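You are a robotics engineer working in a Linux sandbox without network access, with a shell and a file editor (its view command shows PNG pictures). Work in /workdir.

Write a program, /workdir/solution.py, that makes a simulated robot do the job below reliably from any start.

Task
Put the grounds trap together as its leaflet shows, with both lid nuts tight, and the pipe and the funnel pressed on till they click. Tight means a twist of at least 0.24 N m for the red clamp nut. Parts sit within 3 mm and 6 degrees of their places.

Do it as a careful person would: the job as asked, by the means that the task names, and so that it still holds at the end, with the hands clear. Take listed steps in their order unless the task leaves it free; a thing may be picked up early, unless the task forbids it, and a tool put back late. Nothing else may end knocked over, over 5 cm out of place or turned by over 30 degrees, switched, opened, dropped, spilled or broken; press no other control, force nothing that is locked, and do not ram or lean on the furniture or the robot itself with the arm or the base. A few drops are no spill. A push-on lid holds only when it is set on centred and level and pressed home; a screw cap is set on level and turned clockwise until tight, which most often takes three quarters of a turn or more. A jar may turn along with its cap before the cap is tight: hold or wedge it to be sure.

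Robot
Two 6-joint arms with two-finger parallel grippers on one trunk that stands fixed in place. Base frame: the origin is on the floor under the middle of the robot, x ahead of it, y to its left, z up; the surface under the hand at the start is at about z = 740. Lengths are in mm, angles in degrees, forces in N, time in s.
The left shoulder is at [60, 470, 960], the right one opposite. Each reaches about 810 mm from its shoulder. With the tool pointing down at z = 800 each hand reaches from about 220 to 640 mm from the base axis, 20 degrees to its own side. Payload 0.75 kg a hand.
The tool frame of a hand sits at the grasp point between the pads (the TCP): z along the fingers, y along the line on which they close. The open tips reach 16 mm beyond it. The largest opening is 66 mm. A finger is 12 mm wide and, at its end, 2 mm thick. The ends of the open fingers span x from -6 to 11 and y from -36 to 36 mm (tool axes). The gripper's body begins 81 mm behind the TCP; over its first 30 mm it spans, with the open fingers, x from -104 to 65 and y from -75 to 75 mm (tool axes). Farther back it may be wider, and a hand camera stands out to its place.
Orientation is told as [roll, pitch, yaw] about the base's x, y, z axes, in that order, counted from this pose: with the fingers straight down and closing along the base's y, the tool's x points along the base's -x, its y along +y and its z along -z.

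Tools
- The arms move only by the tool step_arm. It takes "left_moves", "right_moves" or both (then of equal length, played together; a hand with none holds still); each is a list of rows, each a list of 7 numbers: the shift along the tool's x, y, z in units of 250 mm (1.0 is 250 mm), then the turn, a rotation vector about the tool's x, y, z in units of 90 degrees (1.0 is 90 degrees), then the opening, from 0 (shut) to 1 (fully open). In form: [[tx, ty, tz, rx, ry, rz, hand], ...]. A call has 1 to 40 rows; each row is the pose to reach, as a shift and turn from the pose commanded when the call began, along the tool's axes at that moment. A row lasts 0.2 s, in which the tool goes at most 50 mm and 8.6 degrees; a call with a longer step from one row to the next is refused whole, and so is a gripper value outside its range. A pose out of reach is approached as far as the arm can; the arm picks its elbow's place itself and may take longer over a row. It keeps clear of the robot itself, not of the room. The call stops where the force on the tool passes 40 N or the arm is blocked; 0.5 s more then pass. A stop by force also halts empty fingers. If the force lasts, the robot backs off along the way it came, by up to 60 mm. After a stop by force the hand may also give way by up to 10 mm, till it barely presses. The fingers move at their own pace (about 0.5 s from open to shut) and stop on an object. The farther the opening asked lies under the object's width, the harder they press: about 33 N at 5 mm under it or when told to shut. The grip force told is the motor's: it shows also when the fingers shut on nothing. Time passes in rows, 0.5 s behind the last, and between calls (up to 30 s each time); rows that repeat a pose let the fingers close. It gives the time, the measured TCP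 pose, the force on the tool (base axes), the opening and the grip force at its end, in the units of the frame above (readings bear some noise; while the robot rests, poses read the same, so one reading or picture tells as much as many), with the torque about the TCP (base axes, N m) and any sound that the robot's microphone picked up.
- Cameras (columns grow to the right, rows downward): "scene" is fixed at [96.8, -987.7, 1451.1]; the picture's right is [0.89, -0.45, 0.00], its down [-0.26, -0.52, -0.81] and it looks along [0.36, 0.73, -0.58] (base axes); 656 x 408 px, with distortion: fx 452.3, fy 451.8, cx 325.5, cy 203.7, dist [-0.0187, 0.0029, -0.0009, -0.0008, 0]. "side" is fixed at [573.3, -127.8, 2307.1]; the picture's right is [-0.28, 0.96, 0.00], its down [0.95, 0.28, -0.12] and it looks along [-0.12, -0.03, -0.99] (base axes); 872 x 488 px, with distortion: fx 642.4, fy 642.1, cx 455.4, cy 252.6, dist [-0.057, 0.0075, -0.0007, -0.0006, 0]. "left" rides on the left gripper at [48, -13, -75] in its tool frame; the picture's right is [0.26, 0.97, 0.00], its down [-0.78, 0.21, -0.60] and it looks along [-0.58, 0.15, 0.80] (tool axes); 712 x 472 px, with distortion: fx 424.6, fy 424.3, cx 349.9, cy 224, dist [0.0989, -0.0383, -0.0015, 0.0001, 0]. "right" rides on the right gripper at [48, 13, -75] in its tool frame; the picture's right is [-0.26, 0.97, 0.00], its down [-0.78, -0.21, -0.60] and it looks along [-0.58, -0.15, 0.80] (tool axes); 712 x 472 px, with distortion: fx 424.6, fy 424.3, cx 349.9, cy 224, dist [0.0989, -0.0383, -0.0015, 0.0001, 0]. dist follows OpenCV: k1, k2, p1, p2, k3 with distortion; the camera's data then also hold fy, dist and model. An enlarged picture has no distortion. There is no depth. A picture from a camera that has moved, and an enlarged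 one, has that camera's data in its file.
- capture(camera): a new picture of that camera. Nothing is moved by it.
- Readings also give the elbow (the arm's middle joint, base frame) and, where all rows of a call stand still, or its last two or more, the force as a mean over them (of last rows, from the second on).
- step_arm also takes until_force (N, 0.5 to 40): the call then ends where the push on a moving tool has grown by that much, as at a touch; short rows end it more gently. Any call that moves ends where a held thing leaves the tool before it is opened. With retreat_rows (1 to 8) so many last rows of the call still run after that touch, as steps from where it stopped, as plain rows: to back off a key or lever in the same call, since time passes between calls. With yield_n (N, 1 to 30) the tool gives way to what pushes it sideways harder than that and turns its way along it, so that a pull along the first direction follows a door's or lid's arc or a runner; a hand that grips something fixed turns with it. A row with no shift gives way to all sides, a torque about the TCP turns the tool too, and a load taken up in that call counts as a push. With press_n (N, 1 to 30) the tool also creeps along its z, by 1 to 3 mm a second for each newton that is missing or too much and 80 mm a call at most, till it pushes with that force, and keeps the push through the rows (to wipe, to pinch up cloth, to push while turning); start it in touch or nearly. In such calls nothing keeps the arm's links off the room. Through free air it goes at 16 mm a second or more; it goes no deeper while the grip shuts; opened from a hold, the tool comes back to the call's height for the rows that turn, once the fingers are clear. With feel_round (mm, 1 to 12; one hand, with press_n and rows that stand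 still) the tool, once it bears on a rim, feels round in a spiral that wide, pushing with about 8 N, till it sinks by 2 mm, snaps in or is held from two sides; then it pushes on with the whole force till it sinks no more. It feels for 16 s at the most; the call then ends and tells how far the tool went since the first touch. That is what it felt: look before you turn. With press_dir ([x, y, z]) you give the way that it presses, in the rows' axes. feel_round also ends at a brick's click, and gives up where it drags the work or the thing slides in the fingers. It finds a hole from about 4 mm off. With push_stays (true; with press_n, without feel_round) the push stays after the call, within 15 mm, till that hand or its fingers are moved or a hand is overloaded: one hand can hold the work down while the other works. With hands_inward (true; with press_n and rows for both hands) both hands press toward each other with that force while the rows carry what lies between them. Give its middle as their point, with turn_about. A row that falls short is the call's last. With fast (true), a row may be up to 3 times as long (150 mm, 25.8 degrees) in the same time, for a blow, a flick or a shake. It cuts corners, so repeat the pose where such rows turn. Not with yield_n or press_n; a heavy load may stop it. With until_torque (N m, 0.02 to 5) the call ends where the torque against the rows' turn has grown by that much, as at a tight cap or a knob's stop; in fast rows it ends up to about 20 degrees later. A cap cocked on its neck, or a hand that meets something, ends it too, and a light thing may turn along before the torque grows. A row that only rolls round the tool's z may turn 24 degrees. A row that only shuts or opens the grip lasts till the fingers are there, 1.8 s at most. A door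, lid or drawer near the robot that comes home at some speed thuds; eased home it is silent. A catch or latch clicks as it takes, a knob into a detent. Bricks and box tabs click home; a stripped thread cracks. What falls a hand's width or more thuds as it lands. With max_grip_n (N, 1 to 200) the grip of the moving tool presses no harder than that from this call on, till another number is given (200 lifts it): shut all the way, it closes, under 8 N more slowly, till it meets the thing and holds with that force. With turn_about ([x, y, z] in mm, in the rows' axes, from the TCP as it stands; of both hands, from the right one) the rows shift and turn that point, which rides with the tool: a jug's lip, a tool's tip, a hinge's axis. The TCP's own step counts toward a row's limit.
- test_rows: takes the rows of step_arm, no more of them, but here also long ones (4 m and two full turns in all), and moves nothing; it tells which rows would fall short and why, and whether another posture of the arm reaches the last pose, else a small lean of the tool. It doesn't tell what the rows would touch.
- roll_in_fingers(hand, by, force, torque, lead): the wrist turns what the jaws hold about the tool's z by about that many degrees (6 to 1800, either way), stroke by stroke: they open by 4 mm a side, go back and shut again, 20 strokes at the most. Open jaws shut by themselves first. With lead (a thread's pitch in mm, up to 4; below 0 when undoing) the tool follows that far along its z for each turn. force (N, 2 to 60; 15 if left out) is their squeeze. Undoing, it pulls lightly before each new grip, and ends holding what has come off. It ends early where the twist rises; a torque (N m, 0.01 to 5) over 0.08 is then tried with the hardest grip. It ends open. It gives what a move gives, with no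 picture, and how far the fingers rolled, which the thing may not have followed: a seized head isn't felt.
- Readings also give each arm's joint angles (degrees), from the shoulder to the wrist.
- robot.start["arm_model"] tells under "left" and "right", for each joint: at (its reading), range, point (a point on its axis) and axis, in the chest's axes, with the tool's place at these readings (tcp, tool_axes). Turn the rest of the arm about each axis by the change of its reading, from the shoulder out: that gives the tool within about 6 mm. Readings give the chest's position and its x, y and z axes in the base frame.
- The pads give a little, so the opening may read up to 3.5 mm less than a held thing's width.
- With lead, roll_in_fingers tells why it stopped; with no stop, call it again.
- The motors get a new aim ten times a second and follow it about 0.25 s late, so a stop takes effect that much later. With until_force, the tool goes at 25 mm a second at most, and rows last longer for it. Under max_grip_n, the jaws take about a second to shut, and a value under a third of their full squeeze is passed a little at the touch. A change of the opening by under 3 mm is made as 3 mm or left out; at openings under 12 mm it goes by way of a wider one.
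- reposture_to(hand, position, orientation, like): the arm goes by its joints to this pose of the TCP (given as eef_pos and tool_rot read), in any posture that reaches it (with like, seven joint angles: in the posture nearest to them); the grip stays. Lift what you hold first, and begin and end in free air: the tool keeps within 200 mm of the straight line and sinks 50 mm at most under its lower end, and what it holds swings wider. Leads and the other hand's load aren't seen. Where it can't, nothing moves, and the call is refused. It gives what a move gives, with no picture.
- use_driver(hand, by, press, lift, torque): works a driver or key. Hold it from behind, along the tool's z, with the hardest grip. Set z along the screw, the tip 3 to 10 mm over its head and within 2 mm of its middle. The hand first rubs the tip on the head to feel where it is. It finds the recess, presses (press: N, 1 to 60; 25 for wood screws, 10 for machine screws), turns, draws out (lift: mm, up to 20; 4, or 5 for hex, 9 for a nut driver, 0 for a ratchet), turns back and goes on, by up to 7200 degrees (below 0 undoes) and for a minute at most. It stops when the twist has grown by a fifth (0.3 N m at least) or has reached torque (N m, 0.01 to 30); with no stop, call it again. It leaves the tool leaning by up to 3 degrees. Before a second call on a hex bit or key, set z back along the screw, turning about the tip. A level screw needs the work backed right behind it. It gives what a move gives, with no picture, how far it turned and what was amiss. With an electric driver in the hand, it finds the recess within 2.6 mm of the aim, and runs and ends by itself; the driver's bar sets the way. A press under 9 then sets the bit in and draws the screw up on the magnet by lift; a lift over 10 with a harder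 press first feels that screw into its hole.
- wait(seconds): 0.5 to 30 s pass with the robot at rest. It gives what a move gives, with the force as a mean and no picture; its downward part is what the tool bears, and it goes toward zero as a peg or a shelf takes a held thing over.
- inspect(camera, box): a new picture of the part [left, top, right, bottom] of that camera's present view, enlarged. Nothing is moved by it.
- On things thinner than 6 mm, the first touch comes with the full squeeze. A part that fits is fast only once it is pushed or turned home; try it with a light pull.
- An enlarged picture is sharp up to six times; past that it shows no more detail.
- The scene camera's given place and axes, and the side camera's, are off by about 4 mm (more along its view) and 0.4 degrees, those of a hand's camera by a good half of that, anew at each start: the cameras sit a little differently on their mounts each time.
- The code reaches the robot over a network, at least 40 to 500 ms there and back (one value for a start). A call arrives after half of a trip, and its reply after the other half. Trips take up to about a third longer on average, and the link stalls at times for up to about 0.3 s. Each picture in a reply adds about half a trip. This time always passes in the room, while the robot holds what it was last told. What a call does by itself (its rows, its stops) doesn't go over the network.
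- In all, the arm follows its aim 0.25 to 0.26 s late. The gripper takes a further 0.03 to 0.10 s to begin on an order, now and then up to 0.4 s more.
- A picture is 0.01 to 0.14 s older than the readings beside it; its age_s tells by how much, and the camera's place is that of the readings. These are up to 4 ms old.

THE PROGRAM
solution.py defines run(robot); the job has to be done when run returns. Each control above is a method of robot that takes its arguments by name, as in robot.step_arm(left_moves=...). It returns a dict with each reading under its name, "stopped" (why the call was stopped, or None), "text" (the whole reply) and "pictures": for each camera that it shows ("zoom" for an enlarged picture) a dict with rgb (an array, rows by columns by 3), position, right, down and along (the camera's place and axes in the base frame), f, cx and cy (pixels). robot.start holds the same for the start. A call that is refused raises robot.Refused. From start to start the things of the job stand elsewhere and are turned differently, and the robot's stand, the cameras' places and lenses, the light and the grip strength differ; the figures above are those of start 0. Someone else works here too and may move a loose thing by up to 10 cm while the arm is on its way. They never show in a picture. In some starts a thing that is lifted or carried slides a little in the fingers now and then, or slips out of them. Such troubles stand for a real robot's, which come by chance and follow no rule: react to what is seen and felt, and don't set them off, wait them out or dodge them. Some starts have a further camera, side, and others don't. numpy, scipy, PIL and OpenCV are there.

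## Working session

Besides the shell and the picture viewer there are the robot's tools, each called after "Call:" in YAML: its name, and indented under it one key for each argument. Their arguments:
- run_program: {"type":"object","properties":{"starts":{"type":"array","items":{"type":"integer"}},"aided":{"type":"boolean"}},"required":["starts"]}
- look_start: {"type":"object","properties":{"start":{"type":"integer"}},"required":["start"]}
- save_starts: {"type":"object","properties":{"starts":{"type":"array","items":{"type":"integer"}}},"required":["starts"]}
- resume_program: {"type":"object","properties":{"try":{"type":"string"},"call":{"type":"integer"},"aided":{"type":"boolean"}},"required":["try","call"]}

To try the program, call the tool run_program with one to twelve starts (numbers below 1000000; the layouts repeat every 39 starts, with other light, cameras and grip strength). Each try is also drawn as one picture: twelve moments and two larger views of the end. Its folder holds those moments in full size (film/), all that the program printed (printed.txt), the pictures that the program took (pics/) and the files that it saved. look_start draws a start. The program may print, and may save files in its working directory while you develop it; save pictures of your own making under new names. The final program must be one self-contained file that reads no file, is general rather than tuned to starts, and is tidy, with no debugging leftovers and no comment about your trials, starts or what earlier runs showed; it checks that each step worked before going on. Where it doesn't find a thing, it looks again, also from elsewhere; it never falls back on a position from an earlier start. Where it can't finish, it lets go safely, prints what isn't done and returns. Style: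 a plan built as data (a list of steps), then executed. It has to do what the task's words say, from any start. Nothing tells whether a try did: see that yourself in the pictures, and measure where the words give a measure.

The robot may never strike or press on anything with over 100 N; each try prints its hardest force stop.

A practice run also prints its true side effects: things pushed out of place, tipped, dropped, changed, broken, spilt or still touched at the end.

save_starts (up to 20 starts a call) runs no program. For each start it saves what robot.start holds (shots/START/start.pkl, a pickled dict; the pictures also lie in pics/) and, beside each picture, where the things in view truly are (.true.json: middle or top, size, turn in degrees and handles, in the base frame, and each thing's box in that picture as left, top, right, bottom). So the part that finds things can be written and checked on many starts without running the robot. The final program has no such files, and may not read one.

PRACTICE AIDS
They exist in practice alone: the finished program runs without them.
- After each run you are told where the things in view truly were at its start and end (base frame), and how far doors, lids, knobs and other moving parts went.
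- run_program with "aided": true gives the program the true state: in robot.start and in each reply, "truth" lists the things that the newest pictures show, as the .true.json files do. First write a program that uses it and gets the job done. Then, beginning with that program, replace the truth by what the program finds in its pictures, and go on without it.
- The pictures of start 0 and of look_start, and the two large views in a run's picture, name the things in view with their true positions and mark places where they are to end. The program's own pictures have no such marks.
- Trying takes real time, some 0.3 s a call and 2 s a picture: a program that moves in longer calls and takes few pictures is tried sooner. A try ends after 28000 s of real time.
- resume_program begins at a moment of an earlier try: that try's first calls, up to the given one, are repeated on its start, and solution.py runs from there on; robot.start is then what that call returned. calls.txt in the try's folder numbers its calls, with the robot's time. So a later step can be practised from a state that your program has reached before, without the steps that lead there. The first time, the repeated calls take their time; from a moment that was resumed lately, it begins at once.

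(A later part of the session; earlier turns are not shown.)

```bash
cd /workdir && cat src/h_cell.py
```

```text
# ----------------------------------------------------------------------------------------------
# The cell: the parts and where they go, what is in the way, and looking
# ----------------------------------------------------------------------------------------------

FAR = 40.0
BENCH = (-290.0, -800.0), (412.0, 272.0)  # the free part of the bench, seen from the white baffle in its rack


def spins(count):
    return [flat(0, 0, 0, 360 * k / count) for k in range(count)]


def grips_at(height, leans, across=(0,), back=0):
    """Tool poses so far back from a point on a part's axis, leaning about the line of closing, which is turned from y."""
    return [pose(Z * height, rot(Z * yaw) @ rot(Y * lean) @ DOWN) @ pose(-Z * back) for yaw in across for lean in leans]


class Part(Body):
    """A part of the kit.

    seats: its poses in the tank's frame once fitted; entry: how far above that it begins to engage.
    grips: tool poses in its own frame; width: its size between the fingers; turns: the turns that leave it the same.
    stands: the ways it can rest on the table; tint: how much redder and yellower than the table it is, if at all.
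    """

    def __init__(self, beliefs, name, shape, seat=(0, 0, 0), top=0.0, grips=(), turns=1, width=0.0, tint=None):
        super().__init__(beliefs, shape)
        self.name, self.seats, self.entry, self.tint = name, [pose(seat)], top - seat[2], tint
        self.grips, self.turns, self.stands = np.array(grips), np.array(spins(turns)), [pose()]
        self.width, self.opening = width, min(width + 16, OPEN)
        self.low, self.high = shape.bounds()
        self.middle = np.array([0, 0, self.high[2] / 2])
        self.points = thinned(np.vstack([shape.marks[:, :3], self.middle]), 8 + norm(self.high) / 12)
        self.known, self.fitted, self.sure, self.way, self.rooms = False, False, 0.52, self.seats[0], {}

    def rest(self, T, doubt, turn=None):
        """Believe the part to lie at T, give or take so many mm and degrees."""
        lean = 2 if 'baffle' in self.name else 0.2
        self.put(T, [doubt, doubt, 0.3, lean, lean, doubt / 2 if turn is None else turn], pivot=self.middle)
        self.known = True

    def centre(self):
        return apply(self.T, self.middle)

    def corners(self, T=None):
        return apply(self.T if T is None else T, corners_of(self.low, self.high))

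    def feet(self):
        """Points of its lower end in the axes of the tool that holds it; of a round part, the middle alone."""
        if len(self.turns) > 2:
            return apply(self.value, [Z * self.high[2] * (self.way[2, 2] < 0)])
        return apply(self.value, corners_of(self.low, self.high)[::2])

    def layings(self, step):
        """The different poses in which it can rest at the origin, about step degrees apart."""
        poses = []
        for stand in self.stands:
            period = 360 / len(self.turns) if abs(stand[2, 2]) > 0.99 else 360
            poses += [flat(0, 0, 0, yaw) @ stand for yaw in np.arange(0, period, step)]
        return poses


class Ghost:
    """A shape at some pose: a fixture, or a part where it might be."""

    def __init__(self, shape, T):
        self.shape, self.T = shape, T
        self.low, self.high = shape.bounds()

    def refresh(self):
        pass


def fixture(T, xs, ys, zs):
    shape = Shape()
    shape.box(xs, ys, zs)
    return Ghost(shape, T)


def kit(beliefs):
    leans, flip = (0, -10, 10, -20, 20, -30, 30), pose(Z * 70, rot(X * 180))
    pipe_grips = grips_at(56, leans[:3]) + grips_at(42, (-45, 45)) + grips_at(44, (-65, 65, -85, 85), back=6)
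    pipe = Part(beliefs, 'standpipe', pipe_shape(), (SPIGOT_X, 0, SPIGOT_FOOT), SPIGOT_TOP,
                pipe_grips + [flip @ grip for grip in pipe_grips], 24, 39)
    pipe.seats.append(pipe.seats[0] @ flip)
    pipe.sure = 0.45
    pipe.stands += [flip, pose((-35, 0, 19.5), rot(Y * 90))]
    parts = [
        Part(beliefs, 'tank', tank_shape()),
        Part(beliefs, 'lid', lid_shape(), (0, 0, LID_SEAT), STUD_TOP, grips_at(29, leans, (0, 180)), 1, 13),
        Part(beliefs, 'basket', basket_shape(), (BASKET_X, 0, LEDGE), RIM, grips_at(71, leans), 2, 12, (-0.17, 0))]
    for name, tint in (('orange baffle', (0.19, 0.35)), ('white baffle', None)):
        parts.append(Part(beliefs, name, baffle_shape(tint is None), (SLOT_X[name], 0, FLOOR), RIM,
                          grips_at(109, (*leans, -40, 40), (90,)), 2, 12, tint))
        parts[-1].stands = [pose(Z * RACK_FLOOR)]
    parts.append(Part(beliefs, 'funnel', funnel_shape(), (INLET_X, 0, LID_TOP), LID_SEAT + INLET_TOP,
                      grips_at(48, leans[:5]), 24, 56, (-0.17, -0.35)))
    for name, x in (('first nut', -STUD_X), ('second nut', STUD_X)):
        parts.append(Part(beliefs, name, nut_shape(), (x, 0, LID_TOP), STUD_TOP, grips_at(10, (0, -12, 12, -25, 25, -38, 38), back=9), 24, 33, (0.27, 0.16)))
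        parts[-1].sure = 0.42
    return {part.name: part for part in parts + [pipe]}


def paced(path, poses, room, stride, turn):
    """A path's joint angles a row apart, with at most so many mm and degrees to a row; slower in little room."""
    steps = np.linalg.norm([gap(a, b) for a, b in zip(poses, poses[1:])], axis=2) if len(path) > 1 else np.zeros((0, 2))
    rows = np.maximum((steps / (stride, turn)).max(1), np.abs(np.diff(path, axis=0)).max(1) / turn)
    times = np.r_[0, np.cumsum(rows * np.where(room[1:] < FAR, 1.7, 1))]
    count = int(times[-1]) + 3
    speeds = np.minimum(np.minimum(np.arange(count), np.arange(count)[::-1]) * 0.35 + 0.35, 1)
    return list(np.array([np.interp(np.cumsum(speeds) / speeds.sum() * times[-1], times, joint) for joint in path.T]).T)


class Cell:
    """The robot, the parts and the fixtures, as far as they are known."""

    def __init__(self, robot):
        self.robot, self.beliefs = robot, Beliefs()
        self.arms = {name: Arm(robot, name, self.beliefs) for name in ('left', 'right')}
        for arm, other in itertools.permutations(self.arms.values()):
            arm.other = other
        self.parts = kit(self.beliefs)
        self.tank, self.lid, self.bench = self.parts['tank'], self.parts['lid'], None
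        self.fixtures = [fixture(np.eye(4), (-300, 176), (-620, 620), (785, 836))]
        self.cameras, self.lenses = {}, {}
        for name, picture in robot.start['pictures'].items():
            self.lenses[name] = Lens(picture, np.eye(4))
            if name not in self.arms:
                self.cameras[name] = Body(self.beliefs)
                self.cameras[name].put(camera_pose(picture), [4.5] * 3 + [0.4] * 3)

    def known(self):
        parts = [part for part in self.parts.values() if part.known]
        for part in parts:
            part.refresh()
        return parts

    def screens(self):
        """What may hide a part from a camera."""
        return self.known() + self.fixtures[:2]

    def solids(self, *without):
        """What stands in the way, but for parts in a hand."""
        held = [arm.held for arm in self.arms.values()]
        return [body for body in self.known() + self.fixtures if body not in (*without, *held)]

    def set_bench(self, T):
        """Place the bench, the rack that is screwed to it, and the room taken by the leaflet's stand."""
        self.bench = T
        self.fixtures[1:] = [fixture(T, (-62, 62), (-25, 81), (0, 32)), fixture(T, (130, 400), (-760, -220), (0, 200)),
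                             fixture(T, (190, 400), (-760, -220), (0, 280))]

    def on_bench(self, points, margin=15):
        """Whether points lie over the free part of the bench."""
        local = apply(inv(self.bench), points)[..., :2]
        return ((local > np.add(BENCH[0], margin)) & (local < np.subtract(BENCH[1], margin))).all(-1)

    def seat(self, part, seat):
        """A part's pose once it is fitted."""
        base = self.lid if part.name == 'funnel' and self.lid.fitted else self.tank
        base.refresh()
        return base.T @ inv(base.seats[0]) @ seat

    @staticmethod
    def clearance(points, solids, table=True):
        """For each cloud of points, its distance from the solids and the table, up to FAR."""
        room = np.minimum(points[..., 2] - TABLE + 5, FAR) if table else np.full(points.shape[:-1], FAR)
        for body in solids:
            corners = apply(body.T, corners_of(body.low, body.high))
            near = points[..., 2] < corners[:, 2].max() + FAR
            for axis in (0, 1):
                near &= np.abs(points[..., axis] - corners[:, axis].mean()) < np.ptp(corners[:, axis]) / 2 + FAR
            if near.any():
                room[near] = np.minimum(room[near], body.shape.distances(apply(inv(body.T), points[near])))
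        return room.min(-1)

    def hand_clearance(self, arm, poses, opening, solids, load=None, table=True):
        """The clearance of a hand, and of the part in it, at each of the poses."""
        points = arm.hand_points(opening)
        if load:
            points = np.vstack([points, apply(load.value, load.points)])
        return self.clearance(placed(np.reshape(poses, (-1, 4, 4)), points), solids, table)

    def arm_clearance(self, arm, q, other_q=None):
        """The distance between the two arms, with their loads."""
        sides = []
        for one, at in ((arm, q), (arm.other, arm.other.q if other_q is None else other_q)):
            centres, radii = one.balls(at)
            if one.held:
                load = apply(one.tool(at) @ one.held.value, one.held.points[::2])
                centres, radii = np.vstack([centres, load]), np.r_[radii, np.full(len(load), 15)]
            sides.append((centres, radii))
        (a, r), (b, s) = sides
        return float((np.linalg.norm(a[:, None] - b, axis=2) - r[:, None] - s).min())

    def raised(self, arm, q, height):
        """Joint angles with the hand raised to a height, and drawn in as far as that needs."""
        T = arm.tool(q)
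        if T[2, 3] >= height:
            return q
        inward = unit((arm.links.shoulder - T[:3, 3]) * (1, 1, 0))
        options, spare = arm.joints_for([shifted(T, Z * (height - T[2, 3]) + inward * k) for k in range(0, 160, 10)])
        return options[np.argmax(spare > 0)] if spare.max() > 0 else q

    def route(self, arm, goal):
        """A clear way for the joints to goal, or None."""
        solids, opening, best = self.solids(), max(arm.opening, arm.asked), (0.35, None)
        ends = self.hand_clearance(arm, [arm.tool(), arm.tool(goal)], opening, solids, arm.held)
        apart = min(self.arm_clearance(arm, arm.q) - 3, 15)
        for height in (0, 860, 900, 940, 980, 1030, 1080, 1100):
            stops = [arm.q, self.raised(arm, arm.q, height), self.raised(arm, goal, height), goal]
            if height == 1100:
                stops[2:2] = [np.r_[q[0], arm.parked[1:5], q[5]] for q in stops[1:3]]
            path = [goal]
            for a, b in reversed(list(zip(stops, stops[1:]))):
                count = int(np.ceil(max(np.abs(b - a)[:3].sum() / 4.5, np.abs(b - a).sum() / 8)))
                path = list(np.linspace(a, b, count, endpoint=False)) + path
            poses = np.array([arm.tool(q) for q in path])
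            fars = np.linalg.norm(poses[:, None, :3, 3] - poses[[0, -1], :3, 3], axis=2)
            needed = np.minimum((ends - 0.2 * np.abs(ends) + np.maximum(fars - 50, 0) / 4).min(1), 28)
            room = self.hand_clearance(arm, poses, opening, solids, arm.held)
            share = 1 - ((needed - room) / np.maximum(needed, 3)).max()
            if share > best[0] and all(self.arm_clearance(arm, q) > apart for q in path[1:]):
                best = share, paced(np.array(path), poses, room, *(36, 7) if arm.held else (50, 17))
                if share >= 1:
                    break
        return best[1]

    def travel(self, arm, goal, room=90):
        """Take an arm to joint angles by a clear way; the other arm makes room if it has to."""
        if goal is not arm.parked and self.arm_clearance(arm, goal) < room:
            self.park(arm.other)
        arm.resync()
        path = self.route(arm, goal)
        if path is None and goal is not arm.parked:
            self.park(arm.other)
            path = self.route(arm, goal)
        if path is None:
            raise Trouble(f'no clear way for the {arm.name} arm')
        stopped = arm.follow(path, fast=not arm.held)
        if stopped:
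            raise Trouble(f'the {arm.name} arm was stopped: {stopped}')

    def park(self, arm):
        if np.abs(arm.q - arm.parked).max() > 5:
            self.travel(arm, arm.parked)

    def locator(self, camera):
        arm = self.arms.get(camera)
        return partial(arm.locate_camera, arm.q) if arm else self.cameras[camera].locate

    def picture(self, camera, around):
        """A new picture, enlarged about some points if that is worth it."""
        lens, share = self.lenses[camera], 1.0
        lens.T, size = self.locator(camera)()[0], np.array([lens.width, lens.height])
        if around is not None:
            pixels = np.clip(lens.project(around), 0, size)
            share = max((np.ptp(pixels, axis=0) / size).max() * 1.1, 1 / 6)
        if share < 0.8:
            corner = np.clip((pixels.min(0) + pixels.max(0) - share * size) / 2, 0, (1 - share) * size)
            box = [int(edge) for edge in (*corner, *(corner + share * size))]
            picture = self.robot.inspect(camera=camera, box=box)['pictures']['zoom']
        else:
            picture = self.robot.capture(camera=camera)['pictures'][camera]
        if camera in self.arms:
            self.arms[camera].read_picture(picture)
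        return picture

    def views(self, cameras, around=None):
        """New views from the cameras, with the robot blanked out."""
        pictures = {camera: self.picture(camera, around) for camera in cameras}
        return [self.blanked(View(picture, self.locator(camera)), camera) for camera, picture in pictures.items()]

    def blanked(self, view, camera):
        for arm in self.arms.values():
            T, J = arm.locate()
            G = self.beliefs.relative(J, view.locate()[1], T[:3, 3])[:3]
            doubt, scale = np.sqrt(np.trace(G @ self.beliefs.P @ G.T)), view.f[0] / norm(T[:3, 3] - view.eye())
            for hull in finger_hulls(arm.opening) + body_hulls(arm.side) * (arm.name != camera):
                view.blank(apply(T, hull), 2 + (doubt + 0.4) * scale)
            if arm.name != camera:
                centres, radii = arm.balls(arm.q)
                for k in (*range(5), *range(6, 11)):
                    corners = np.vstack([np.eye(3), -np.eye(3)]) * radii[k]
                    view.blank(np.vstack([centres[k] + corners, centres[k + 1] + corners]), doubt * scale)
        return view

    def look(self, cameras, parts, around=None):
        """Correct the beliefs by new pictures; gives the parts that were found."""
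        return {part for _, part in self.beliefs.observe(self.views(cameras, around), parts, self.screens())}

    def vantages(self, arm, target, distances, elevations):
        """Joint angles at which the arm's camera faces a target, with room all round."""
        poses = []
        for azimuth, elevation, distance in itertools.product(range(0, 360, 15), elevations, distances):
            facing = rot(Z * azimuth) @ rot(X * (-90 - elevation))
            poses.append(pose(target - distance * facing[:, 2], facing @ rot(X * -8)) @ inv(arm.mount))
        options, spare = arm.joints_for(poses)
        poses, options = np.array(poses)[spare > 10], options[spare > 10]
        return options[self.hand_clearance(arm, poses, arm.opening, self.solids()) > 30] if len(poses) else options

    def sights(self, arm, options, parts):
        """How good a view of all the parts the arm's camera has from each set of joint angles."""
        lens, other, screens, merits = self.lenses[arm.name], arm.other, self.screens(), []
        centres, radii = other.balls(other.q)
        hand = apply(other.tool(), other.hand_points(other.opening)[::3])
        centres, radii = np.vstack([centres[:12], hand]), np.r_[radii[:12], np.full(len(hand), 12)]
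        for q in options:
            lens.T, seen = arm.tool(q) @ arm.mount, 1.0
            for part in parts:
                trace, balls = Trace(lens, part, screens), centres - lens.eye()
                rays = unit(apply(part.T, trace.points) - lens.eye())
                hidden = ((balls ** 2).sum(1) - (rays @ balls.T) ** 2 < radii ** 2).any(1)
                seen *= trace.lengths[~hidden].sum() ** (1 / len(parts))
            merits.append(seen / np.sqrt(max(norm(lens.eye() - parts[0].centre()), 300)))
        return np.array(merits)

    def watch(self, arm, parts, keep_from=(), anew=False):
        """Bring an arm's camera to a good view of parts, clear of where the other arm is to go."""
        self.known()
        target, arm.asked = parts[0].centre(), OPEN
        options = self.vantages(arm, target, (300, 380, 460), (30, 45, 60))
        options = [q for q in options if np.abs(q - arm.q).max() > 20] if anew else [arm.q, *options]
        options = [q for q in options if all(self.arm_clearance(arm, q, at) > 30 for at in (None, *keep_from))]
        merits = self.sights(arm, options, parts) * [1 - np.abs(q - arm.q).max() / 800 for q in options]
        for k in np.argsort(merits)[::-1][:8]:
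            if options[k] is arm.q:
                return arm.grip(OPEN) if arm.opening < OPEN - 3 else None
            if self.route(arm, options[k]):
                return self.travel(arm, options[k], room=0)
        self.park(arm)
```

```bash
cd /workdir && cat src/i_find.py src/j_hand.py
```

```text
# ----------------------------------------------------------------------------------------------
# Finding parts whose place isn't known
# ----------------------------------------------------------------------------------------------

class Levelled(View):
    """A view redrawn as a plan of the level at some height: what lies there keeps its shape anywhere."""

    CORNER, SIZE, GRID = np.array([140.0, -800.0]), (340, 780), 2.0

    def __init__(self, view, height):
        self.level = height
        grid = np.stack(np.meshgrid(*map(np.arange, self.SIZE)), -1) * self.GRID + self.CORNER
        pixels = view.project(np.dstack([grid, np.full(grid.shape[:2], height)]))
        rgb = cv2.remap(cv2.GaussianBlur(view.rgb, (0, 0), 0.6), pixels.astype(np.float32), None, cv2.INTER_LINEAR)
        super().__init__({'rgb': rgb, 'f': 250, 'cx': 0, 'cy': 0}, lambda: (view.T, None))
        self.free, self.grain = view.shows(pixels).astype(np.uint8), view.grain

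    def project(self, points):
        rays = points - self.eye()
        return ((self.eye() + rays * (self.level - self.eye()[2]) / rays[..., 2:])[..., :2] - self.CORNER) / self.GRID

    def shows(self, pixels):
        return np.ones(pixels.shape[:-1], bool)

    def patches(self, tint, least):
        """The middles of the patches of a colour that cover at least so many square mm."""
        seen = self.tones[self.free > 0]
        colour = self.tones[..., 1:] - np.median(seen[seen[:, 0] >= np.median(seen[:, 0])], axis=0)[1:]
        along = colour @ unit(np.array(tint))
        mask = (along > 0.45 * norm(tint)) & (along > 0.93 * np.linalg.norm(colour, axis=2)) & (self.free > 0)
        mask = cv2.morphologyEx(mask.astype(np.uint8), cv2.MORPH_CLOSE, np.ones((5, 5), np.uint8))
        _, _, stats, middles = cv2.connectedComponentsWithStats(mask)
        return middles[1:][stats[1:, cv2.CC_STAT_AREA] * self.GRID ** 2 > least] * self.GRID + self.CORNER

    def squares(self, size):
        """The middles of the squares of a grid that the view reaches into."""
        places = np.argwhere(self.free)[::20, ::-1] * self.GRID + self.CORNER
        return np.unique(np.rint(places / size), axis=0) * size


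def may_lie(cell, part, T):
    """Whether there is room for a part at T."""
    points = apply(T, (part.points + 9 * part.middle * (0, 0, 1)) * (0.8, 0.8, 0.1))
    others = [other for other in cell.solids(part) if other not in cell.fixtures[1:3]]
    return cell.clearance(points, others, table=False) > 0 and (cell.bench is None or cell.on_bench(points, -45).all())


def sightings(cell, view, part, count=4):
    """Poses on the table in which the edges of a part agree best with a view."""
    radius = norm(part.high[:2])
    plan = Levelled(view, TABLE + np.median(part.points[:, 2]) if radius > 50 else TABLE + 20)
    if plan.free.sum() < 500:
        return []
    blur = 2 + int(radius > 50)
    places = plan.squares(150) if part.tint is None else plan.patches(part.tint, radius ** 2 / 3)
    span, found = int((80 if part.tint is None else 0.6 * radius) / blur / plan.GRID) + 1, []
    for place, laying in itertools.product(places, part.layings(min(700 / radius, 15))):
        T = shifted(laying, (*place, TABLE))
        trace = Trace(plan, Ghost(part.shape, T))
        some = slice(None, None, len(trace.points) // 120 + 1)
        score = plan.sweep(trace.pixels[some], trace.normals[some], trace.lengths[some], span, blur)
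        v, u = np.unravel_index(score.argmax(), score.shape)
        found.append((score[v, u], shifted(T, np.array([u - span, v - span, 0]) * blur * plan.GRID)))
    poses = []
    for _, T in sorted(found, key=lambda entry: -entry[0])[:150]:
        fresh = all(norm(apply(T, part.middle) - apply(other, part.middle)) > 12 or abs(T[:3, 2] @ other[:3, 2]) < 0.8
                    for other in poses)
        if len(poses) < count and fresh and may_lie(cell, part, T):
            poses.append(T)
    return poses


def try_poses(cell, view, part, poses, doubt):
    """Believe in that one of the poses which a view bears out best, if any does; gives its lead over the next."""
    beliefs, results = cell.beliefs, []
    start = beliefs.save()
    for T in poses:
        part.rest(T, doubt, 4)
        match = beliefs.lock(view, part, cell.screens())
        seen = Trace(view, part, cell.screens()).seen
        dbg('  try', part.name, T[:2, 3], '%.0f' % yaw_of(T), 'match %.2f seen %.0f' % (match, seen))
        if match > part.sure and seen > 4 * norm(part.high[:2]) and may_lie(cell, part, part.T):
            results.append(((match - part.sure + 0.02) * seen, beliefs.save()))
        beliefs.restore(start)
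    results.sort(key=lambda entry: -entry[0])
    part.known = bool(results)
    if results:
        beliefs.restore(results[0][1])
    part.refresh()
    view.refresh()
    return results[0][0] - max([0] + [merit for merit, _ in results[1:]]) if results else 0


def spot(cell, camera, view, part, doubt):
    """Look for a part in a view, and make sure of it in an enlarged one; of a white part, from elsewhere."""
    if not try_poses(cell, view, part, sightings(cell, view, part), doubt):
        return
    half_turn = [part.T @ flat(0, 0, 0, 180)] if len(part.turns) == 1 else []
    if not half_turn:
        if part.tint is None:
            arm = min(cell.arms.values(), key=lambda arm: norm(arm.links.shoulder - part.centre()))
            cell.park(arm.other)
            cell.watch(arm, [part], anew=True)
            camera = arm.name
        view, = cell.views([camera], part.corners())
    part.known = try_poses(cell, view, part, [part.T] + half_turn, doubt) > (12 if half_turn else 5)


def stations(cell, near):
    """Cameras to search with, one after the other; hand cameras are brought over a part of the bench."""
    targets = [(440, 60), (420, 400), (420, -300), (270, 170), (270, -90), (290, 450), (600, 300), (580, -80), (330, -520)]
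    targets = [np.array([x, y, TABLE]) for x, y in targets]
    if near is not None:
        targets = [near] + sorted(targets, key=lambda target: norm(target - near))
    for turn, elevations in enumerate(((75, 85), (50, 60))):
        for target in targets:
            for arm in sorted(cell.arms.values(), key=lambda arm: norm(arm.links.shoulder - target) * (1 - 2 * turn)):
                options = [] if arm.held else cell.vantages(arm, target, (400, 440), elevations)
                options = [q for q in options if arm.tool(q)[2, 3] > TABLE + 220]
                if options:
                    cell.park(arm.other)
                    cell.travel(arm, min(options, key=lambda q: norm((q - arm.parked) * (1, 1, 1, 1, 1, 0.3))))
                    yield arm.name
                    break
        for arm in cell.arms.values():
            cell.park(arm)
        yield from cell.cameras


def find_rack(cell, camera):
    """The white baffle stands in the rack next to the orange one; the two give the bench's frame."""
    orange, white = cell.parts['orange baffle'], cell.parts['white baffle']
    beside = [flat(*apply(orange.T, X * side * RACK_PITCH)[:2], orange.T[2, 3], yaw_of(orange.T)) for side in (-1, 1)]
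    view, = cell.views([camera], np.vstack([white.corners(T) for T in beside]))
    white.known = try_poses(cell, view, white, beside, 3) > 20
    if white.known:
        across = orange.T[:3, 0] * np.sign((orange.centre() - white.centre()) @ orange.T[:3, 0])
        cell.set_bench(flat(*white.T[:2, 3], TABLE, np.degrees(np.arctan2(-across[0], across[1]))))


def search(cell, parts, near=None, doubt=8):
    """Look from one place after the other till all the parts are found."""
    for part in parts:
        part.known = False
    for camera in stations(cell, near):
        view, = cell.views([camera])
        for part in parts:
            if not part.known and part.name != 'white baffle':
                spot(cell, camera, view, part, doubt)
            elif not part.known and cell.parts['orange baffle'].known:
                find_rack(cell, camera)
        if all(part.known for part in parts):
            return
    raise Trouble('could not find the ' + ', the '.join(part.name for part in parts if not part.known))


# ----------------------------------------------------------------------------------------------
# Picking and placing; a hold is an arm with one of a part's grips, and costs say how awkward it is
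# ----------------------------------------------------------------------------------------------

STANDOFF, LIFT, MARGIN, REGRIP = 65.0, 40.0, 18.0, 8.0


def backed(T, distance):
    """A tool pose, or many, drawn back along the fingers."""
    return T @ pose(-Z * distance)


def reach_costs(arm, poses, lift):
    """How awkward each tool pose is to reach, to back off from and to lift from; infinite where it can't be."""
    costs, upright = np.full(poses.shape[:-2], np.inf), poses[..., 2, 2] < -0.38
    some = poses[upright]
    spare = arm.joints_for(np.array([some, backed(some, STANDOFF), pose(Z * lift) @ some]))[1].min(0)
    lean = np.degrees(np.arccos(np.minimum(-some[:, 2, 2], 1)))
    costs[upright] = np.where(spare > 0, lean / 10 + 8 / (1 + np.abs(spare) / 8), np.inf)
    return costs


def room_costs(cell, arm, opening, poses, solids):
    """How cramped the hand is at each tool pose, and on its way there."""
    room = np.min([cell.hand_clearance(arm, backed(poses, back), opening, solids, table=False) for back in (0, 30)], axis=0)
    room = room.reshape(poses.shape[:-2])
    lowest = poses[..., 2, 3] + (poses[..., 2, :3] @ arm.hand_points(opening).T).min(-1)
    return np.where((room < 2) | (lowest < TABLE - 2), np.inf, 40 / np.maximum(room, 2) + np.maximum(TABLE + 3 - lowest, 0))


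def tool_costs(cell, arm, opening, poses, lift, solids):
    costs = reach_costs(arm, poses, lift)
    good = np.isfinite(costs)
    if good.any():
        costs[good] += room_costs(cell, arm, opening, poses[good], solids)
    return costs


def grip_costs(cell, part, T, lift=LIFT, solids=None):
    """The cost of each arm, grip and turn for a part at pose T."""
    poses = T @ part.turns[None] @ part.grips[:, None]
    solids = cell.solids(part) if solids is None else solids
    return np.array([tool_costs(cell, arm, part.opening, poses, lift, solids) for arm in cell.arms.values()])


def rough_costs(cell, part, poses, lift=LIFT, seat=None):
    """The cost of each hold for a part at each of many poses, by reach and by the room at a seat in the tank."""
    holds, costs = part.turns[None, ::len(part.turns) // 12 or 1] @ part.grips[:, None], []
    for arm in cell.arms.values():
        room = np.zeros(holds.shape[:2])
        if seat is not None:
            key = arm.name, seat.tobytes()
            if key not in part.rooms:
                part.rooms[key] = room_costs(cell, arm, part.opening, cell.tank.T @ seat @ holds, [cell.tank])
            room = for_fitting(part, part.rooms[key].T).T
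        each, good = np.full((len(poses), *room.shape), np.inf), np.isfinite(room)
        each[:, good] = reach_costs(arm, np.array(poses)[:, None] @ holds[good], lift) + room[good]
        costs.append(each.min(2))
    return np.stack(costs, 1)


def fitting_costs(cell, part, tanks):
    """The cost of each hold for fitting a part, with the tank at each of many poses."""
    return np.min([rough_costs(cell, part, tanks @ seat, part.entry + 25, seat) for seat in part.seats], axis=0)


def for_fitting(part, costs):
    """A nut can only be turned in a grip along its axis."""
    if 'nut' in part.name:
        costs[..., 1:] = np.inf
    return costs


def seat_costs(cell, part):
    """The cost of each hold for fitting a part."""
    costs = [grip_costs(cell, part, cell.seat(part, seat), part.entry + 15).min(2) for seat in part.seats]
    return for_fitting(part, np.min(costs, axis=0))


def take(cell, part, onward):
    """Pick a part up so that it can go on; onward holds the later cost of each hold. Tells whether that worked."""
    part.refresh()
    costs = grip_costs(cell, part, part.T) + onward[..., None]
    if np.isinf(costs.min()):
        raise Trouble(f'no way to grip the {part.name}')
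    side, grip, turn = np.unravel_index(costs.argmin(), costs.shape)
    arm, hold = list(cell.arms.values())[side], part.turns[turn] @ part.grips[grip]
    planned, edge_on = part.T @ hold, 'baffle' in part.name
    arm.asked = OPEN
    if edge_on:
        cell.park(arm.other)
        cell.watch(arm, [part])
    else:
        cell.travel(arm, arm.joints_for(backed(planned, STANDOFF))[0])
    if not part.holder:
        cell.beliefs.loosen(part, [2, 2, 0, 0, 0, 1])
    if part not in cell.look([arm.name], [part], part.corners() if edge_on else None):
        raise Missing(part)
    grasp = part.T @ hold
    if norm(gap(planned, grasp)[0]) > 15:
        return False
    if edge_on:
        cell.travel(arm, arm.joints_for(backed(grasp, STANDOFF))[0])
    arm.asked = part.opening
    arm.move(backed(grasp, 32), tolerance=2.5)
    arm.move(grasp, step=8, tolerance=1.2)
    arm.grip(0)
    dbg('grasp', part.name, arm.name, grip, turn, 'miss', np.r_[gap(grasp, arm.tool())], 'open', arm.opening, 'cost %.1f' % costs.min())
    if abs(arm.opening + 1 - part.width) > 4:
        arm.grip(part.opening)
        arm.move(backed(grasp, STANDOFF))
        raise Missing(part)
    off = inv(arm.tool()) @ grasp
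    in_hand = pose(off[:3, 3] * (1, 0, 1), rot(Y * rotvec(off)[1])) @ inv(part.grips[grip])
    rise = LIFT + (part.entry if part.holder else 0)
    part.put(in_hand, [0.8, 0.4, 0.8, 0.6, 1.2, 0.6], holder=arm, pivot=part.grips[grip][:3, 3])
    arm.held = part
    arm.move(shifted(arm.tool(), Z * rise), step=8)
    return True


def draw_back(arm, distance=STANDOFF):
    arm.follow(arm.path_to(backed(arm.tool(), distance), 8), free=False)
    arm.resync()


def release(arm):
    arm.ease()
    arm.held.refresh()
    arm.grip(arm.held.opening)
    arm.held = None


def put_down(cell, arm, T):
    """Set the part in a hand down on the table, at T or a turn of it."""
    part = arm.held
    poses = T @ part.turns @ inv(part.value)
    goal = poses[tool_costs(cell, arm, part.opening, poses, LIFT, cell.solids()).argmin()]
    cell.travel(arm, arm.joints_for(shifted(goal, Z * LIFT))[0])
    arm.move(shifted(goal, Z * 10), step=10, tolerance=2.5)
    touched = arm.feel(shifted(goal, -Z * 2), 1.5, 8)
    dbg('put down', touched, np.r_[gap(goal, arm.tool())], 'F', arm.force)
    placed = goal @ part.value
    release(arm)
    part.rest(shifted(placed, (part.T - placed)[:3, 3] * (1, 1, 0)), 2)
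    draw_back(arm)


def room_for_tank(poses, points):
    """The distance of each point from the tank, as a filled box with its lugs, at each of the poses."""
    x, y = np.abs((points[:, :2] - poses[:, None, :2, 3]) @ poses[:, :2, :2]).transpose(2, 0, 1)
    return np.minimum(*(np.hypot(np.maximum(x - length, 0), np.maximum(y - width, 0)) for length, width in ((140, 85), (172, 18))))


def free_spots(cell, part, way):
    """Poses in which a part could rest on the table, and whether each is also clear of a way of the tank."""
    step = 25 if norm(part.high) < 60 else 35
    places = np.array([(x, y, TABLE) for x in range(225, 640, step) for y in range(-640, 720, step)], float)
    layings = part.layings(45 if part.high[0] < 100 else 20)
    spots = np.array([shifted(laying, place) for place in places[cell.on_bench(places)] for laying in layings])
    spots = spots[cell.on_bench(placed(spots, part.points), 12).all(1)]
    spots = spots[cell.clearance(placed(spots, part.points), cell.solids(part), table=False) > 20]
    clear = np.ones(len(spots), bool)
    for T in way:
        room = room_for_tank(T[None], placed(spots[clear], part.points).reshape(-1, 3))
        clear[clear] = room.reshape(-1, len(part.points)).min(1) > MARGIN + 6
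    return spots, clear


def regripped(goal, costs):
    """What each hold costs on to goal, if the part may be set down and gripped anew at spots with these costs."""
    for _ in range(3 * bool(len(costs))):
        goal = np.minimum(goal, (costs + (costs + goal).min((1, 2), keepdims=True)).min(0) + REGRIP)
    return goal


def stopover(cell, part, now, goal, way=()):
    """The spot on the table that is next on the best way from the holds of now to those of goal, and its costs.

    If the tank is to slide along a way, the part has to rest once where it is clear of that.
    """
    slid = [Ghost(cell.tank.shape, T) for T in way[-1:]]
    spots, clear = free_spots(cell, part, way)
    far = np.linalg.norm(spots[:, :3, 3] - part.T[:3, 3], axis=1)[:, None, None] / 200
    costs, checked = rough_costs(cell, part, spots) + 3.5, set()
    for _ in range(200 if clear.any() else 0):
        rest = (costs + regripped(goal, costs[clear])).min((1, 2))
        aside = (costs + rest[:, None, None])[clear].min(0) + REGRIP
        rest = np.where(clear, rest, (costs + regripped(aside, costs)).min((1, 2)))
        totals = (now + costs + far).min((1, 2)) + rest
        best = totals.argmin()
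        if np.isinf(totals[best]):
            break
        if best in checked:
            return spots[best], costs[best]
        costs[best] = grip_costs(cell, part, spots[best], solids=cell.solids(part) + slid * int(clear[best])).min(2)
        checked.add(best)
    return None


def pair_nuts(cell, tank):
    """Give each nut the stud on its own side, with the tank at a pose."""
    one, other = cell.parts['first nut'], cell.parts['second nut']
    sides = (one.centre() - other.centre())[1] * (tank @ (one.seats[0] - other.seats[0]))[1, 3]
    if sides < 0 and not one.holder and not other.holder:
        one.seats, other.seats = other.seats, one.seats


def holder_of(cell, part):
    return next((arm for arm in cell.arms.values() if arm.held is part), None)


def move_on(cell, part, goal, way=()):
    """Take a part to its next stopover; tells whether there is one."""
    stop = stopover(cell, part, grip_costs(cell, part, part.T).min(2), goal, way)
    dbg('stopover', part.name, part.centre(), stop and (apply(stop[0], part.middle), stop[0][:3, 2]))
    if stop and take(cell, part, stop[1]):
        put_down(cell, holder_of(cell, part), stop[0])
    return bool(stop)


def fetch(cell, part):
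    """Get a part into a hand that can fit it, setting it down on the way as often as that takes."""
    for _ in range(9):
        part.refresh()
        goal = seat_costs(cell, part)
        if np.isfinite(grip_costs(cell, part, part.T).min(2) + goal).any():
            if take(cell, part, goal):
                return holder_of(cell, part)
        elif not move_on(cell, part, goal):
            break
    raise Trouble(f'the {part.name} cannot be brought into a good grip')
```

```bash
cd /workdir && cat src/k_tank.py src/m_steps.py
```

```text
# ----------------------------------------------------------------------------------------------
# Sliding the tank to where the hands reach all its seats; it is too heavy to lift
# ----------------------------------------------------------------------------------------------

SLIDE_FORCE, SLIDE_RADIUS, WALL_GRIP, STROKE = 11.0, 119.0, 112.0, 3.0
WALLS = ([((x, side * 84, WALL_GRIP), 0) for side in (-1, 1) for x in (-105, -75, -45, 17, 80, 105)]
         + [((side * 139, y, WALL_GRIP), 90) for side in (-1, 1) for y in (-42, 42)])


def loose_parts(cell):
    return [part for part in cell.known() if part is not cell.tank and not part.holder and 'baffle' not in part.name]


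def passable(cell, poses):
    """Whether the tank stays on the bench, off the robot's stand and the rack, and short of the leaflet."""
    stays = cell.fixtures[:2] + [part for part in cell.known() if 'baffle' in part.name and not part.holder]
    outlines = [apply(body.T, corners_of(body.low, body.high)[[0, 2, 6, 4, 0]]) for body in stays]
    points = np.vstack([np.linspace(a, b, int(norm(a - b) / 22) + 2) for line in outlines for a, b in zip(line, line[1:])])
    poses = np.concatenate([cell.tank.T[None], poses])
    feet = placed(poses, corners_of((-140, -85, 0), (140, 85, 0))[::2])
    depths = apply(inv(cell.bench), feet)[..., 0]
    near, far = depths.min(1), depths.max(1)
    good = (near > min(near[0] - 1, BENCH[0][0])) & (far < max(far[0] + 5, 125)) & cell.on_bench(feet, -40).all(1)
    good[0] = True
    room = room_for_tank(poses[good], points[(points[:, 0] > 170) & (np.abs(points[:, 1]) < 600)]).min(1)
    good[good] = room >= min(room[0] - 1, 14)
    return good[1:]


def in_the_way(cell, poses):
    """How much there is to be moved aside for the tank at each of the poses."""
    return sum((room_for_tank(poses, apply(part.T, part.points)).min(1) < MARGIN) * (3 + (norm(part.high) / 40) ** 2)
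               for part in loose_parts(cell)) + np.zeros(len(poses))


def job_costs(cell, poses):
    """How hard the rest of the job is with the tank at each of the poses."""
    costs, left = np.zeros(len(poses)), [part for part in cell.known() if part is not cell.tank and not part.fitted]
    for part in sorted(left, key=lambda part: ('baffle' not in part.name, len(part.turns))):
        live = np.isfinite(costs)
        now = np.minimum(rough_costs(cell, part, [part.T])[0], np.inf if 'baffle' in part.name else REGRIP + norm(part.high) / 3)
        costs[live] += (now + fitting_costs(cell, part, poses[live])).min((1, 2))
    costs[np.isfinite(costs)] += in_the_way(cell, poses[np.isfinite(costs)])
    return costs


class Chart:
    """The cost of the job with the tank at the poses of a grid on the bench: if it stays there, and at best."""

    FIRST, STEPS, SHAPE = np.array([-230, -520, 0]), np.array([15, 20, 10]), (28, 30, 36)

    def __init__(self, cell):
        self.bench, places = cell.bench, self.FIRST + np.indices(self.SHAPE).reshape(3, -1).T * self.STEPS
        poses = np.array(spins(self.SHAPE[2]) * (self.SHAPE[0] * self.SHAPE[1]))
        poses[:, :2, 3] = places[:, :2]
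        poses = cell.bench @ poses
        free, stay, toll = passable(cell, poses), np.full(len(poses), np.inf), np.full(len(poses), np.inf)
        stay[free], toll[free] = job_costs(cell, poses[free]), 0.4 + in_the_way(cell, poses[free]) / 15
        self.poses, self.stay, toll = poses.reshape(*self.SHAPE, 4, 4), stay.reshape(self.SHAPE), toll.reshape(self.SHAPE)
        self.moves = np.indices((3, 3, 3)).reshape(3, -1).T - 1
        self.best, before = self.stay, None
        while not np.array_equal(self.best, before):
            before, padded = self.best, np.pad(self.best, ((1, 1), (1, 1), (0, 0)), constant_values=np.inf)
            for move in self.moves[self.moves.any(1)]:
                self.best = np.minimum(self.best, np.roll(padded, move, (0, 1, 2))[1:-1, 1:-1] + toll * norm(move))

    def _index(self, T):
        local = inv(self.bench) @ T
        return (np.r_[local[:2, 3], yaw_of(local) % 360] - self.FIRST) / self.STEPS

    def prospects(self, poses):
        """The best that can be had from each pose."""
        index, known = np.array([self._index(T) for T in poses]).T, np.isfinite(self.best)
        weight, total = (map_coordinates(layer, index, order=1, mode='grid-wrap')
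                         for layer in (known.astype(float), np.where(known, self.best, 0)))
        return np.where(weight > 0.02, total / np.maximum(weight, 0.02) + 1 - weight, np.inf)

    def way_on(self, T):
        """The poses by which the tank would best go on from T."""
        index, way = np.rint(self._index(T)).astype(int), []
        while not way or self.best[tuple(index)] < self.stay[tuple(index)]:
            near = (index + self.moves) % self.SHAPE
            index = near[self.best[tuple(near.T)].argmin()]
            way.append(self.poses[tuple(index)])
        return way


def strokes(cell, chart):
    """Pulls and pushes on the walls, best first: the cost after each, the point, the wall's turn, the force, the way."""
    here, options = cell.tank.T, []
    for (point, yaw), side, angle in itertools.product(WALLS, (-90, 90), range(-45, 46, 15)):
        force = rot(Z * (yaw + side + angle))[:, 0]
        spin = np.cross(point, force)[2] / SLIDE_RADIUS ** 2
        share = 5 / norm(force + spin * np.cross(Z, point))
        way = np.array(list(itertools.accumulate([here] + [flat(*force * share, np.degrees(spin * share))] * 30, np.matmul)))
        clear = int(np.cumprod(passable(cell, way)).sum())
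        options += [(abs(angle) / 90, point, yaw, force, way[:count]) for count in range(4, clear + 1, 3)]
    ends = np.array([option[-1][-1] for option in options] + [here])
    costs = np.minimum(job_costs(cell, ends), chart.prospects(ends) + STROKE)
    return sorted([(cost + slant, *rest) for cost, (slant, *rest) in zip(costs, options)], key=lambda option: option[0])


def next_stroke(cell, chart, worst):
    """The best stroke that a hand can make, unless it leaves worst to do: the arm, its grip, the force, the way."""
    for cost, point, yaw, force, way in strokes(cell, chart):
        if cost >= worst:
            break
        grips = pose(point) @ np.array(grips_at(0, (0, -15, 15, -28, 28), (yaw, yaw + 180)))
        costs = [tool_costs(cell, arm, 24, way[0] @ grips, LIFT, cell.solids()) + reach_costs(arm, way[-1] @ grips, LIFT)
                 for arm in cell.arms.values()]
        side, grip = np.unravel_index(np.argmin(costs), np.shape(costs))
        arm = list(cell.arms.values())[side]
        if costs[side][grip] < 30 and room_costs(cell, arm, 24, way[::3] @ grips[grip], cell.solids(cell.tank)).max() < 5:
            return arm, grips[grip], force, way
    return None


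def clear_way(cell, way):
    """Move the parts that lie in the tank's way, or couldn't be fitted from where they are once it has gone it."""
    for part in sorted(loose_parts(cell), key=lambda part: -norm(part.high)) * 5:
        goal, slid = fitting_costs(cell, part, way[-1:])[0], Ghost(cell.tank.shape, way[-1])
        later = grip_costs(cell, part, part.T, solids=cell.solids(part, cell.tank) + [slid]).min(2)
        if room_for_tank(way, apply(part.T, part.points)).min() < MARGIN or (later + goal).min() > 35:
            move_on(cell, part, goal, way)


def slide(cell, arm, grip, force, way):
    """Grip a wall, draw the tank along a way, and see where it has got to."""
    tank = cell.tank
    cell.park(arm.other)
    arm.asked = OPEN
    cell.travel(arm, arm.joints_for(backed(tank.T @ grip, STANDOFF))[0])
    if tank not in cell.look([arm.name], [tank]):
        raise Missing(tank)
    way = tank.T @ inv(way[0]) @ way
    arm.asked = 24
    arm.move(backed(way[0] @ grip, 38), tolerance=2.5)
    arm.move(way[0] @ grip, step=8, tolerance=2.5)
    arm.grip(0)
    ramp = np.minimum(np.arange(1, len(way) + 1) / 3, 1)
    arm.follow(arm.joints_for(way @ grip)[0], free=False, forces=way[:, :3, :3] @ force * SLIDE_FORCE * ramp[:, None])
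    dbg('slid', arm.name, grip[:3, 3], force, len(way), 'miss', np.r_[gap(way[-1] @ grip, arm.tool())], 'F', arm.force, arm.opening)
    arm.ease()
    arm.grip(24)
    tank.rest(shifted(way[-1], gap(way[-1] @ grip, arm.tool())[0] * (1, 1, 0)), 5 + len(way) / 4, 2 + len(way) / 6)
    draw_back(arm)
    cell.watch(arm, [tank])
    if tank not in cell.look([arm.name], [tank]):
        raise Missing(tank)


def bring_tank(cell):
    for count in range(10):
        cell.known()
        pair_nuts(cell, cell.tank.T)
        chart, cost = Chart(cell), job_costs(cell, cell.tank.T[None])[0]
        stroke = next_stroke(cell, chart, cost - STROKE - count)
        dbg('chart', cell.tank.T[:2, 3], '%.0f stay %.1f best %.1f' % (yaw_of(cell.tank.T), cost, chart.prospects([cell.tank.T])[0]),
            'goal', chart.way_on(cell.tank.T)[-1][:2, 3], '%.0f' % yaw_of(chart.way_on(cell.tank.T)[-1]), stroke and (stroke[-1][-1][:2, 3], '%.0f' % yaw_of(stroke[-1][-1])))
        if stroke is None:
            break
        way = stroke[-1]
        if job_costs(cell, way[-1:])[0] > chart.prospects(way[-1:])[0] + STROKE:
            way = np.array([*way, *chart.way_on(way[-1])])
        pair_nuts(cell, way[-1])
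        clear_way(cell, way)
        for part in loose_parts(cell):
            if room_for_tank(stroke[-1], apply(part.T, part.points)).min() < 5:
                raise Trouble(f'the {part.name} lies in the way of the tank')
        slide(cell, *stroke)
    if np.isinf(job_costs(cell, cell.tank.T[None])[0]):
        raise Trouble('the tank cannot be brought within reach')


# ----------------------------------------------------------------------------------------------
# The steps of the job
# ----------------------------------------------------------------------------------------------

SLIP = [1.5, 0.1, 1.5, 0.2, 2.0, 0.2]


def find_tank(cell):
    for arm in cell.arms.values():
        cell.park(arm)
    search(cell, [cell.tank], doubt=30)


def calibrate(cell):
    """Learn each arm's errors by viewing the tank from postures that differ as much as they can."""
    tank = cell.tank
    for arm in cell.arms.values():
        cell.park(arm.other)
        options = cell.vantages(arm, tank.centre(), (300, 370), (45, 60, 75))
        options = [q for q in options if abs(q[3]) < 60 and arm.tool(q)[2, 3] > TABLE + 200]
        visited, views = [arm.parked], 0
        while views < 3:
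            if len(visited) > 7 or not options:
                raise Missing(tank)
            visited.append(max(options, key=lambda q: min(norm((q - at) * (2, 2, 2, 1, 1, 0.5)) for at in visited)))
            cell.travel(arm, visited[-1])
            views += tank in cell.look([arm.name], [tank])


def find_parts(cell):
    search(cell, [part for part in cell.parts.values() if not part.known])


def approach(cell, arm):
    """Carry the part in a hand over its seat; gives the tool's pose for any height of the part above it."""
    part = arm.held
    ways = [seat @ turn for seat in part.seats for turn in part.turns]
    poses = np.array([cell.seat(part, way) for way in ways]) @ inv(part.value)
    part.way = ways[tool_costs(cell, arm, part.opening, poses, part.entry + 15, cell.solids()).argmin()]

    def at(height):
        return shifted(cell.seat(part, part.way), Z * height) @ inv(part.value)
    cell.travel(arm, arm.joints_for(at(max(part.entry, RIM - part.seats[0][2, 3]) + 22))[0])
    return at


def line_up(cell, arm, at, anew):
    """Bring the part in a hand just over its seat, watched by both hands' cameras."""
    part, bases = arm.held, [cell.tank] + [cell.lid] * cell.lid.fitted
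    arm.move(at(part.entry + 8), step=12)
    cell.watch(arm.other, [part, bases[-1]], [arm.joints_for(at(0))[0]], anew)
    cell.beliefs.loosen(part, SLIP)
    looks = 0
    for _ in range(6):
        part.refresh()
        before, seated = at(part.entry), at(0) @ part.value
        around = np.vstack([part.corners(), part.corners(seated)])
        found = cell.look([arm.name, arm.other.name], bases + [part], np.vstack([around - 20, around + 20]))
        if part not in found:
            cell.beliefs.loosen(part, 2 * np.array(SLIP))
        if not found & set(bases):
            cell.beliefs.loosen(cell.tank, [4, 4, 0, 0, 0, 1])
        if part not in found or not found & set(bases):
            cell.watch(arm.other, [part, bases[-1]], [arm.joints_for(at(0))[0]], anew=True)
            continue
        looks, change = looks + 1, np.abs(apply(before - at(part.entry), part.feet())).max()
        shift, turn = gap(at(part.entry + 5), arm.tool())
        dbg('lined up', 'change %.1f' % change, 'miss', shift, turn, 'doubt', cell.beliefs.doubt(part, bases[-1], part.T[:3, 3]).round(2).tolist())
        if norm(shift[:2]) > 2.5 or abs(shift[2]) > 2.5 or norm(turn) > 1:
            arm.move(at(part.entry + 5), step=5)
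        if looks > 1 and change < 1:
            return
    raise Trouble(f'the {part.name} could not be seen over its seat')


def height_over(arm, at):
    return gap(at(0), arm.tool())[0][2]


def lower(arm, at):
    """Lower the part in a hand till it bears on something; gives its height above its seat."""
    part = arm.held
    entered = arm.aim(at(part.entry - 1), part.feet())
    first = list(arm.q + np.outer(np.arange(1, 7) / 4, entered - arm.q))
    dbg('aimed', np.r_[gap(at(part.entry - 1), arm.tool(entered))])
    for height, step in ((part.entry - 16, 1.5), (7, 5)) if part.entry > 30 else ():
        if arm.feel(at(height), step, 10, first) or height_over(arm, at) > height + 4:
            return height_over(arm, at)
        first = []
    if part.name == 'basket':
        arm.move(at(5))
        arm.aim(at(0), part.feet())
    arm.feel(at(-4), 1.3, 8, first)
    return height_over(arm, at)


def seat_part(cell, part, slack):
    """Bring a part down to within slack mm of its seat; gives the arm that still holds it, and its poses."""
    arm = holder_of(cell, part) or fetch(cell, part)
    checkpoint(cell, 'holding ' + part.name)
    at = approach(cell, arm)
    for tries in range(5):
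        line_up(cell, arm, at, tries > 0)
        height = lower(arm, at)
        dbg('lowered', part.name, np.r_[gap(at(0), arm.tool())], 'F', arm.force, tru(cell, part))
        if height < slack:
            return arm, at
        arm.ease()
        arm.follow(arm.path_to(shifted(arm.tool(), Z * (part.entry + 12 - height)), 5), free=False)
        arm.resync()
    raise Trouble(f'the {part.name} does not go into its place')


def expect_seated(cell, part, slack=1.0):
    """Believe a part to be in its seat, give or take the play that it has there."""
    play, lean = 2.5 if part.name == 'basket' else 1, 1.5 if 'baffle' in part.name else 0.3
    seat = inv(cell.tank.locate()[0]) @ cell.seat(part, part.way)
    part.put(seat, slack * np.array([play, play, 0.5, lean, lean, play / 2]), cell.tank, part.middle)


def confirm(cell, arm, part):
    """Make sure by eye that a part sits in its place."""
    arm.grip(OPEN)
    for tries in range(4):
        if tries:
            cell.watch((arm, arm.other)[tries % 2], [part], anew=True)
        expect_seated(cell, part, 1 if tries < 2 else 5)
        bases = [cell.tank] + [cell.lid] * cell.lid.fitted
        around = part.corners()
        if part in cell.look([arm.other.name, arm.name], bases + [part], np.vstack([around - 40, around + 40])):
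            break
    else:
        raise Missing(part, 'is not in its place')
    seat = cell.seat(part, part.way)
    off, turn = norm(part.centre() - apply(seat, part.middle)), gap(seat, part.T)[1]
    dbg('confirm', part.name, inv(seat)[:3, :3] @ (part.centre() - apply(seat, part.middle)), turn, tru(cell, part))
    if off > (2.2 if part.name == 'basket' else 4) or norm(turn[:2] if len(part.turns) > 2 else turn) > 4:
        raise Trouble(f'the {part.name} sits {off:.1f} mm off its place')
    part.fitted = True


def set_in(cell, part):
    """Set a part into its place, where its own weight holds it."""
    arm, _ = seat_part(cell, part, 3.5)
    release(arm)
    expect_seated(cell, part)
    draw_back(arm)
    confirm(cell, arm, part)


def press_with_tips(arm, part):
    """Set both fingertips into the mouth of a part and push it down."""
    draw_back(arm, 45)
    arm.grip(part.width - 17)
    part.refresh()
    above = arm.tool()
    mouth = part.centre() + Z * part.middle[2]
    goal = pose(mouth, above[:3, :3]) @ pose((-9, 0, -15))
    arm.move(shifted(goal, Z * 5), tolerance=1)
    arm.feel(shifted(goal, -Z * 16), 1.5, 7)
    dbg('tips', np.r_[gap(goal, arm.tool())], arm.force, arm.opening)
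    snapped = arm.push(32, 12)
    dbg('pushed', snapped, np.r_[gap(goal, arm.tool())], arm.force, arm.opening)
    arm.grip(part.width - 24)
    return snapped


def press_on(cell, part):
    """Press a part onto its spigot till it snaps; the pipe is turned end for end if it doesn't."""
    arm, at = seat_part(cell, part, 6)
    snapped = arm.push(22, 10)
    dbg('pushed in grip', snapped, np.r_[gap(at(0), arm.tool())], tru(cell, part))
    release(arm)
    expect_seated(cell, part)
    snapped = snapped or press_with_tips(arm, part)
    draw_back(arm)
    dbg('pressed', snapped, tru(cell, part))
    if not snapped:
        if part.name == 'standpipe':
            part.seats = [pose((SPIGOT_X, 0, SPIGOT_FOOT)) @ part.stands[int(part.way[2, 2] > 0)]]
        raise Trouble(f'the {part.name} did not click')
    part.fitted = True


def screw_on(cell, part):
    pair_nuts(cell, cell.tank.T)
    arm, at = seat_part(cell, part, part.entry + 2)
    checkpoint(cell, 'nut on stud')
    arm.ease()
    for _ in range(8):
        arm.call(cell.robot.roll_in_fingers, hand=arm.name, by=360, force=15, torque=0.35, lead=1.25)
        dbg('rolled', np.r_[gap(at(0), arm.tool())], arm.opening, arm.torque, txt(arm), tru(cell, part), {k: v for k, v in arm.reply.items() if k[:4] not in ('left', 'righ', 'text', 'trut', 'ches')})
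        if 'twist' in arm.reply['text'] or 'tight' in arm.reply['text']:
            break
    arm.held, arm.asked, arm.in_step = None, arm.opening, False
    arm.commanded = arm.links.forward(arm.q)
    expect_seated(cell, part)
    draw_back(arm)
    try:
        confirm(cell, arm, part)
    except Trouble as t:
        dbg(t)
        part.fitted = True


def withdraw(cell):
    for arm in cell.arms.values():
        cell.park(arm)


PLAN = [
    ('find the tank', find_tank, None),
    ('calibrate the arms', calibrate, None),
    ('find the parts', find_parts, None),
    ('bring the tank within reach', bring_tank, None),
    ('press the standpipe on', press_on, 'standpipe'),
    ('slide the white baffle in', set_in, 'white baffle'),
    ('slide the orange baffle in', set_in, 'orange baffle'),
    ('set the basket in', set_in, 'basket'),
    ('put the lid on', set_in, 'lid'),
    ('tighten the first nut', screw_on, 'first nut'),
    ('tighten the second nut', screw_on, 'second nut'),
    ('press the funnel on', press_on, 'funnel'),
    ('take the hands away', withdraw, None),
]


def recover(cell, trouble):
    """Get the hands free after a trouble, and find again what has gone missing."""
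    for arm in cell.arms.values():
        arm.resync()
    if isinstance(trouble, Missing):
        search(cell, [trouble.part], trouble.part.centre() * (1, 1, 0) + Z * TABLE)


def carry_out(cell, step, part):
    """Do one step, trying again after troubles; tells whether it got done."""
    trouble = None
    for _ in range(6):
        try:
            if trouble:
                recover(cell, trouble)
            step(cell, *[cell.parts[part]] if part else [])
            return True
        except Trouble as problem:
            trouble = problem
            print(problem)
            dbg('TROUBLE', problem)
    return False


def run(robot):
    cell = Cell(robot)
    for index, (_, step, part) in enumerate(PLAN):
        if not carry_out(cell, step, part):
            print('Not done:', '; '.join(title for title, _, _ in PLAN[index:]))
            break
```

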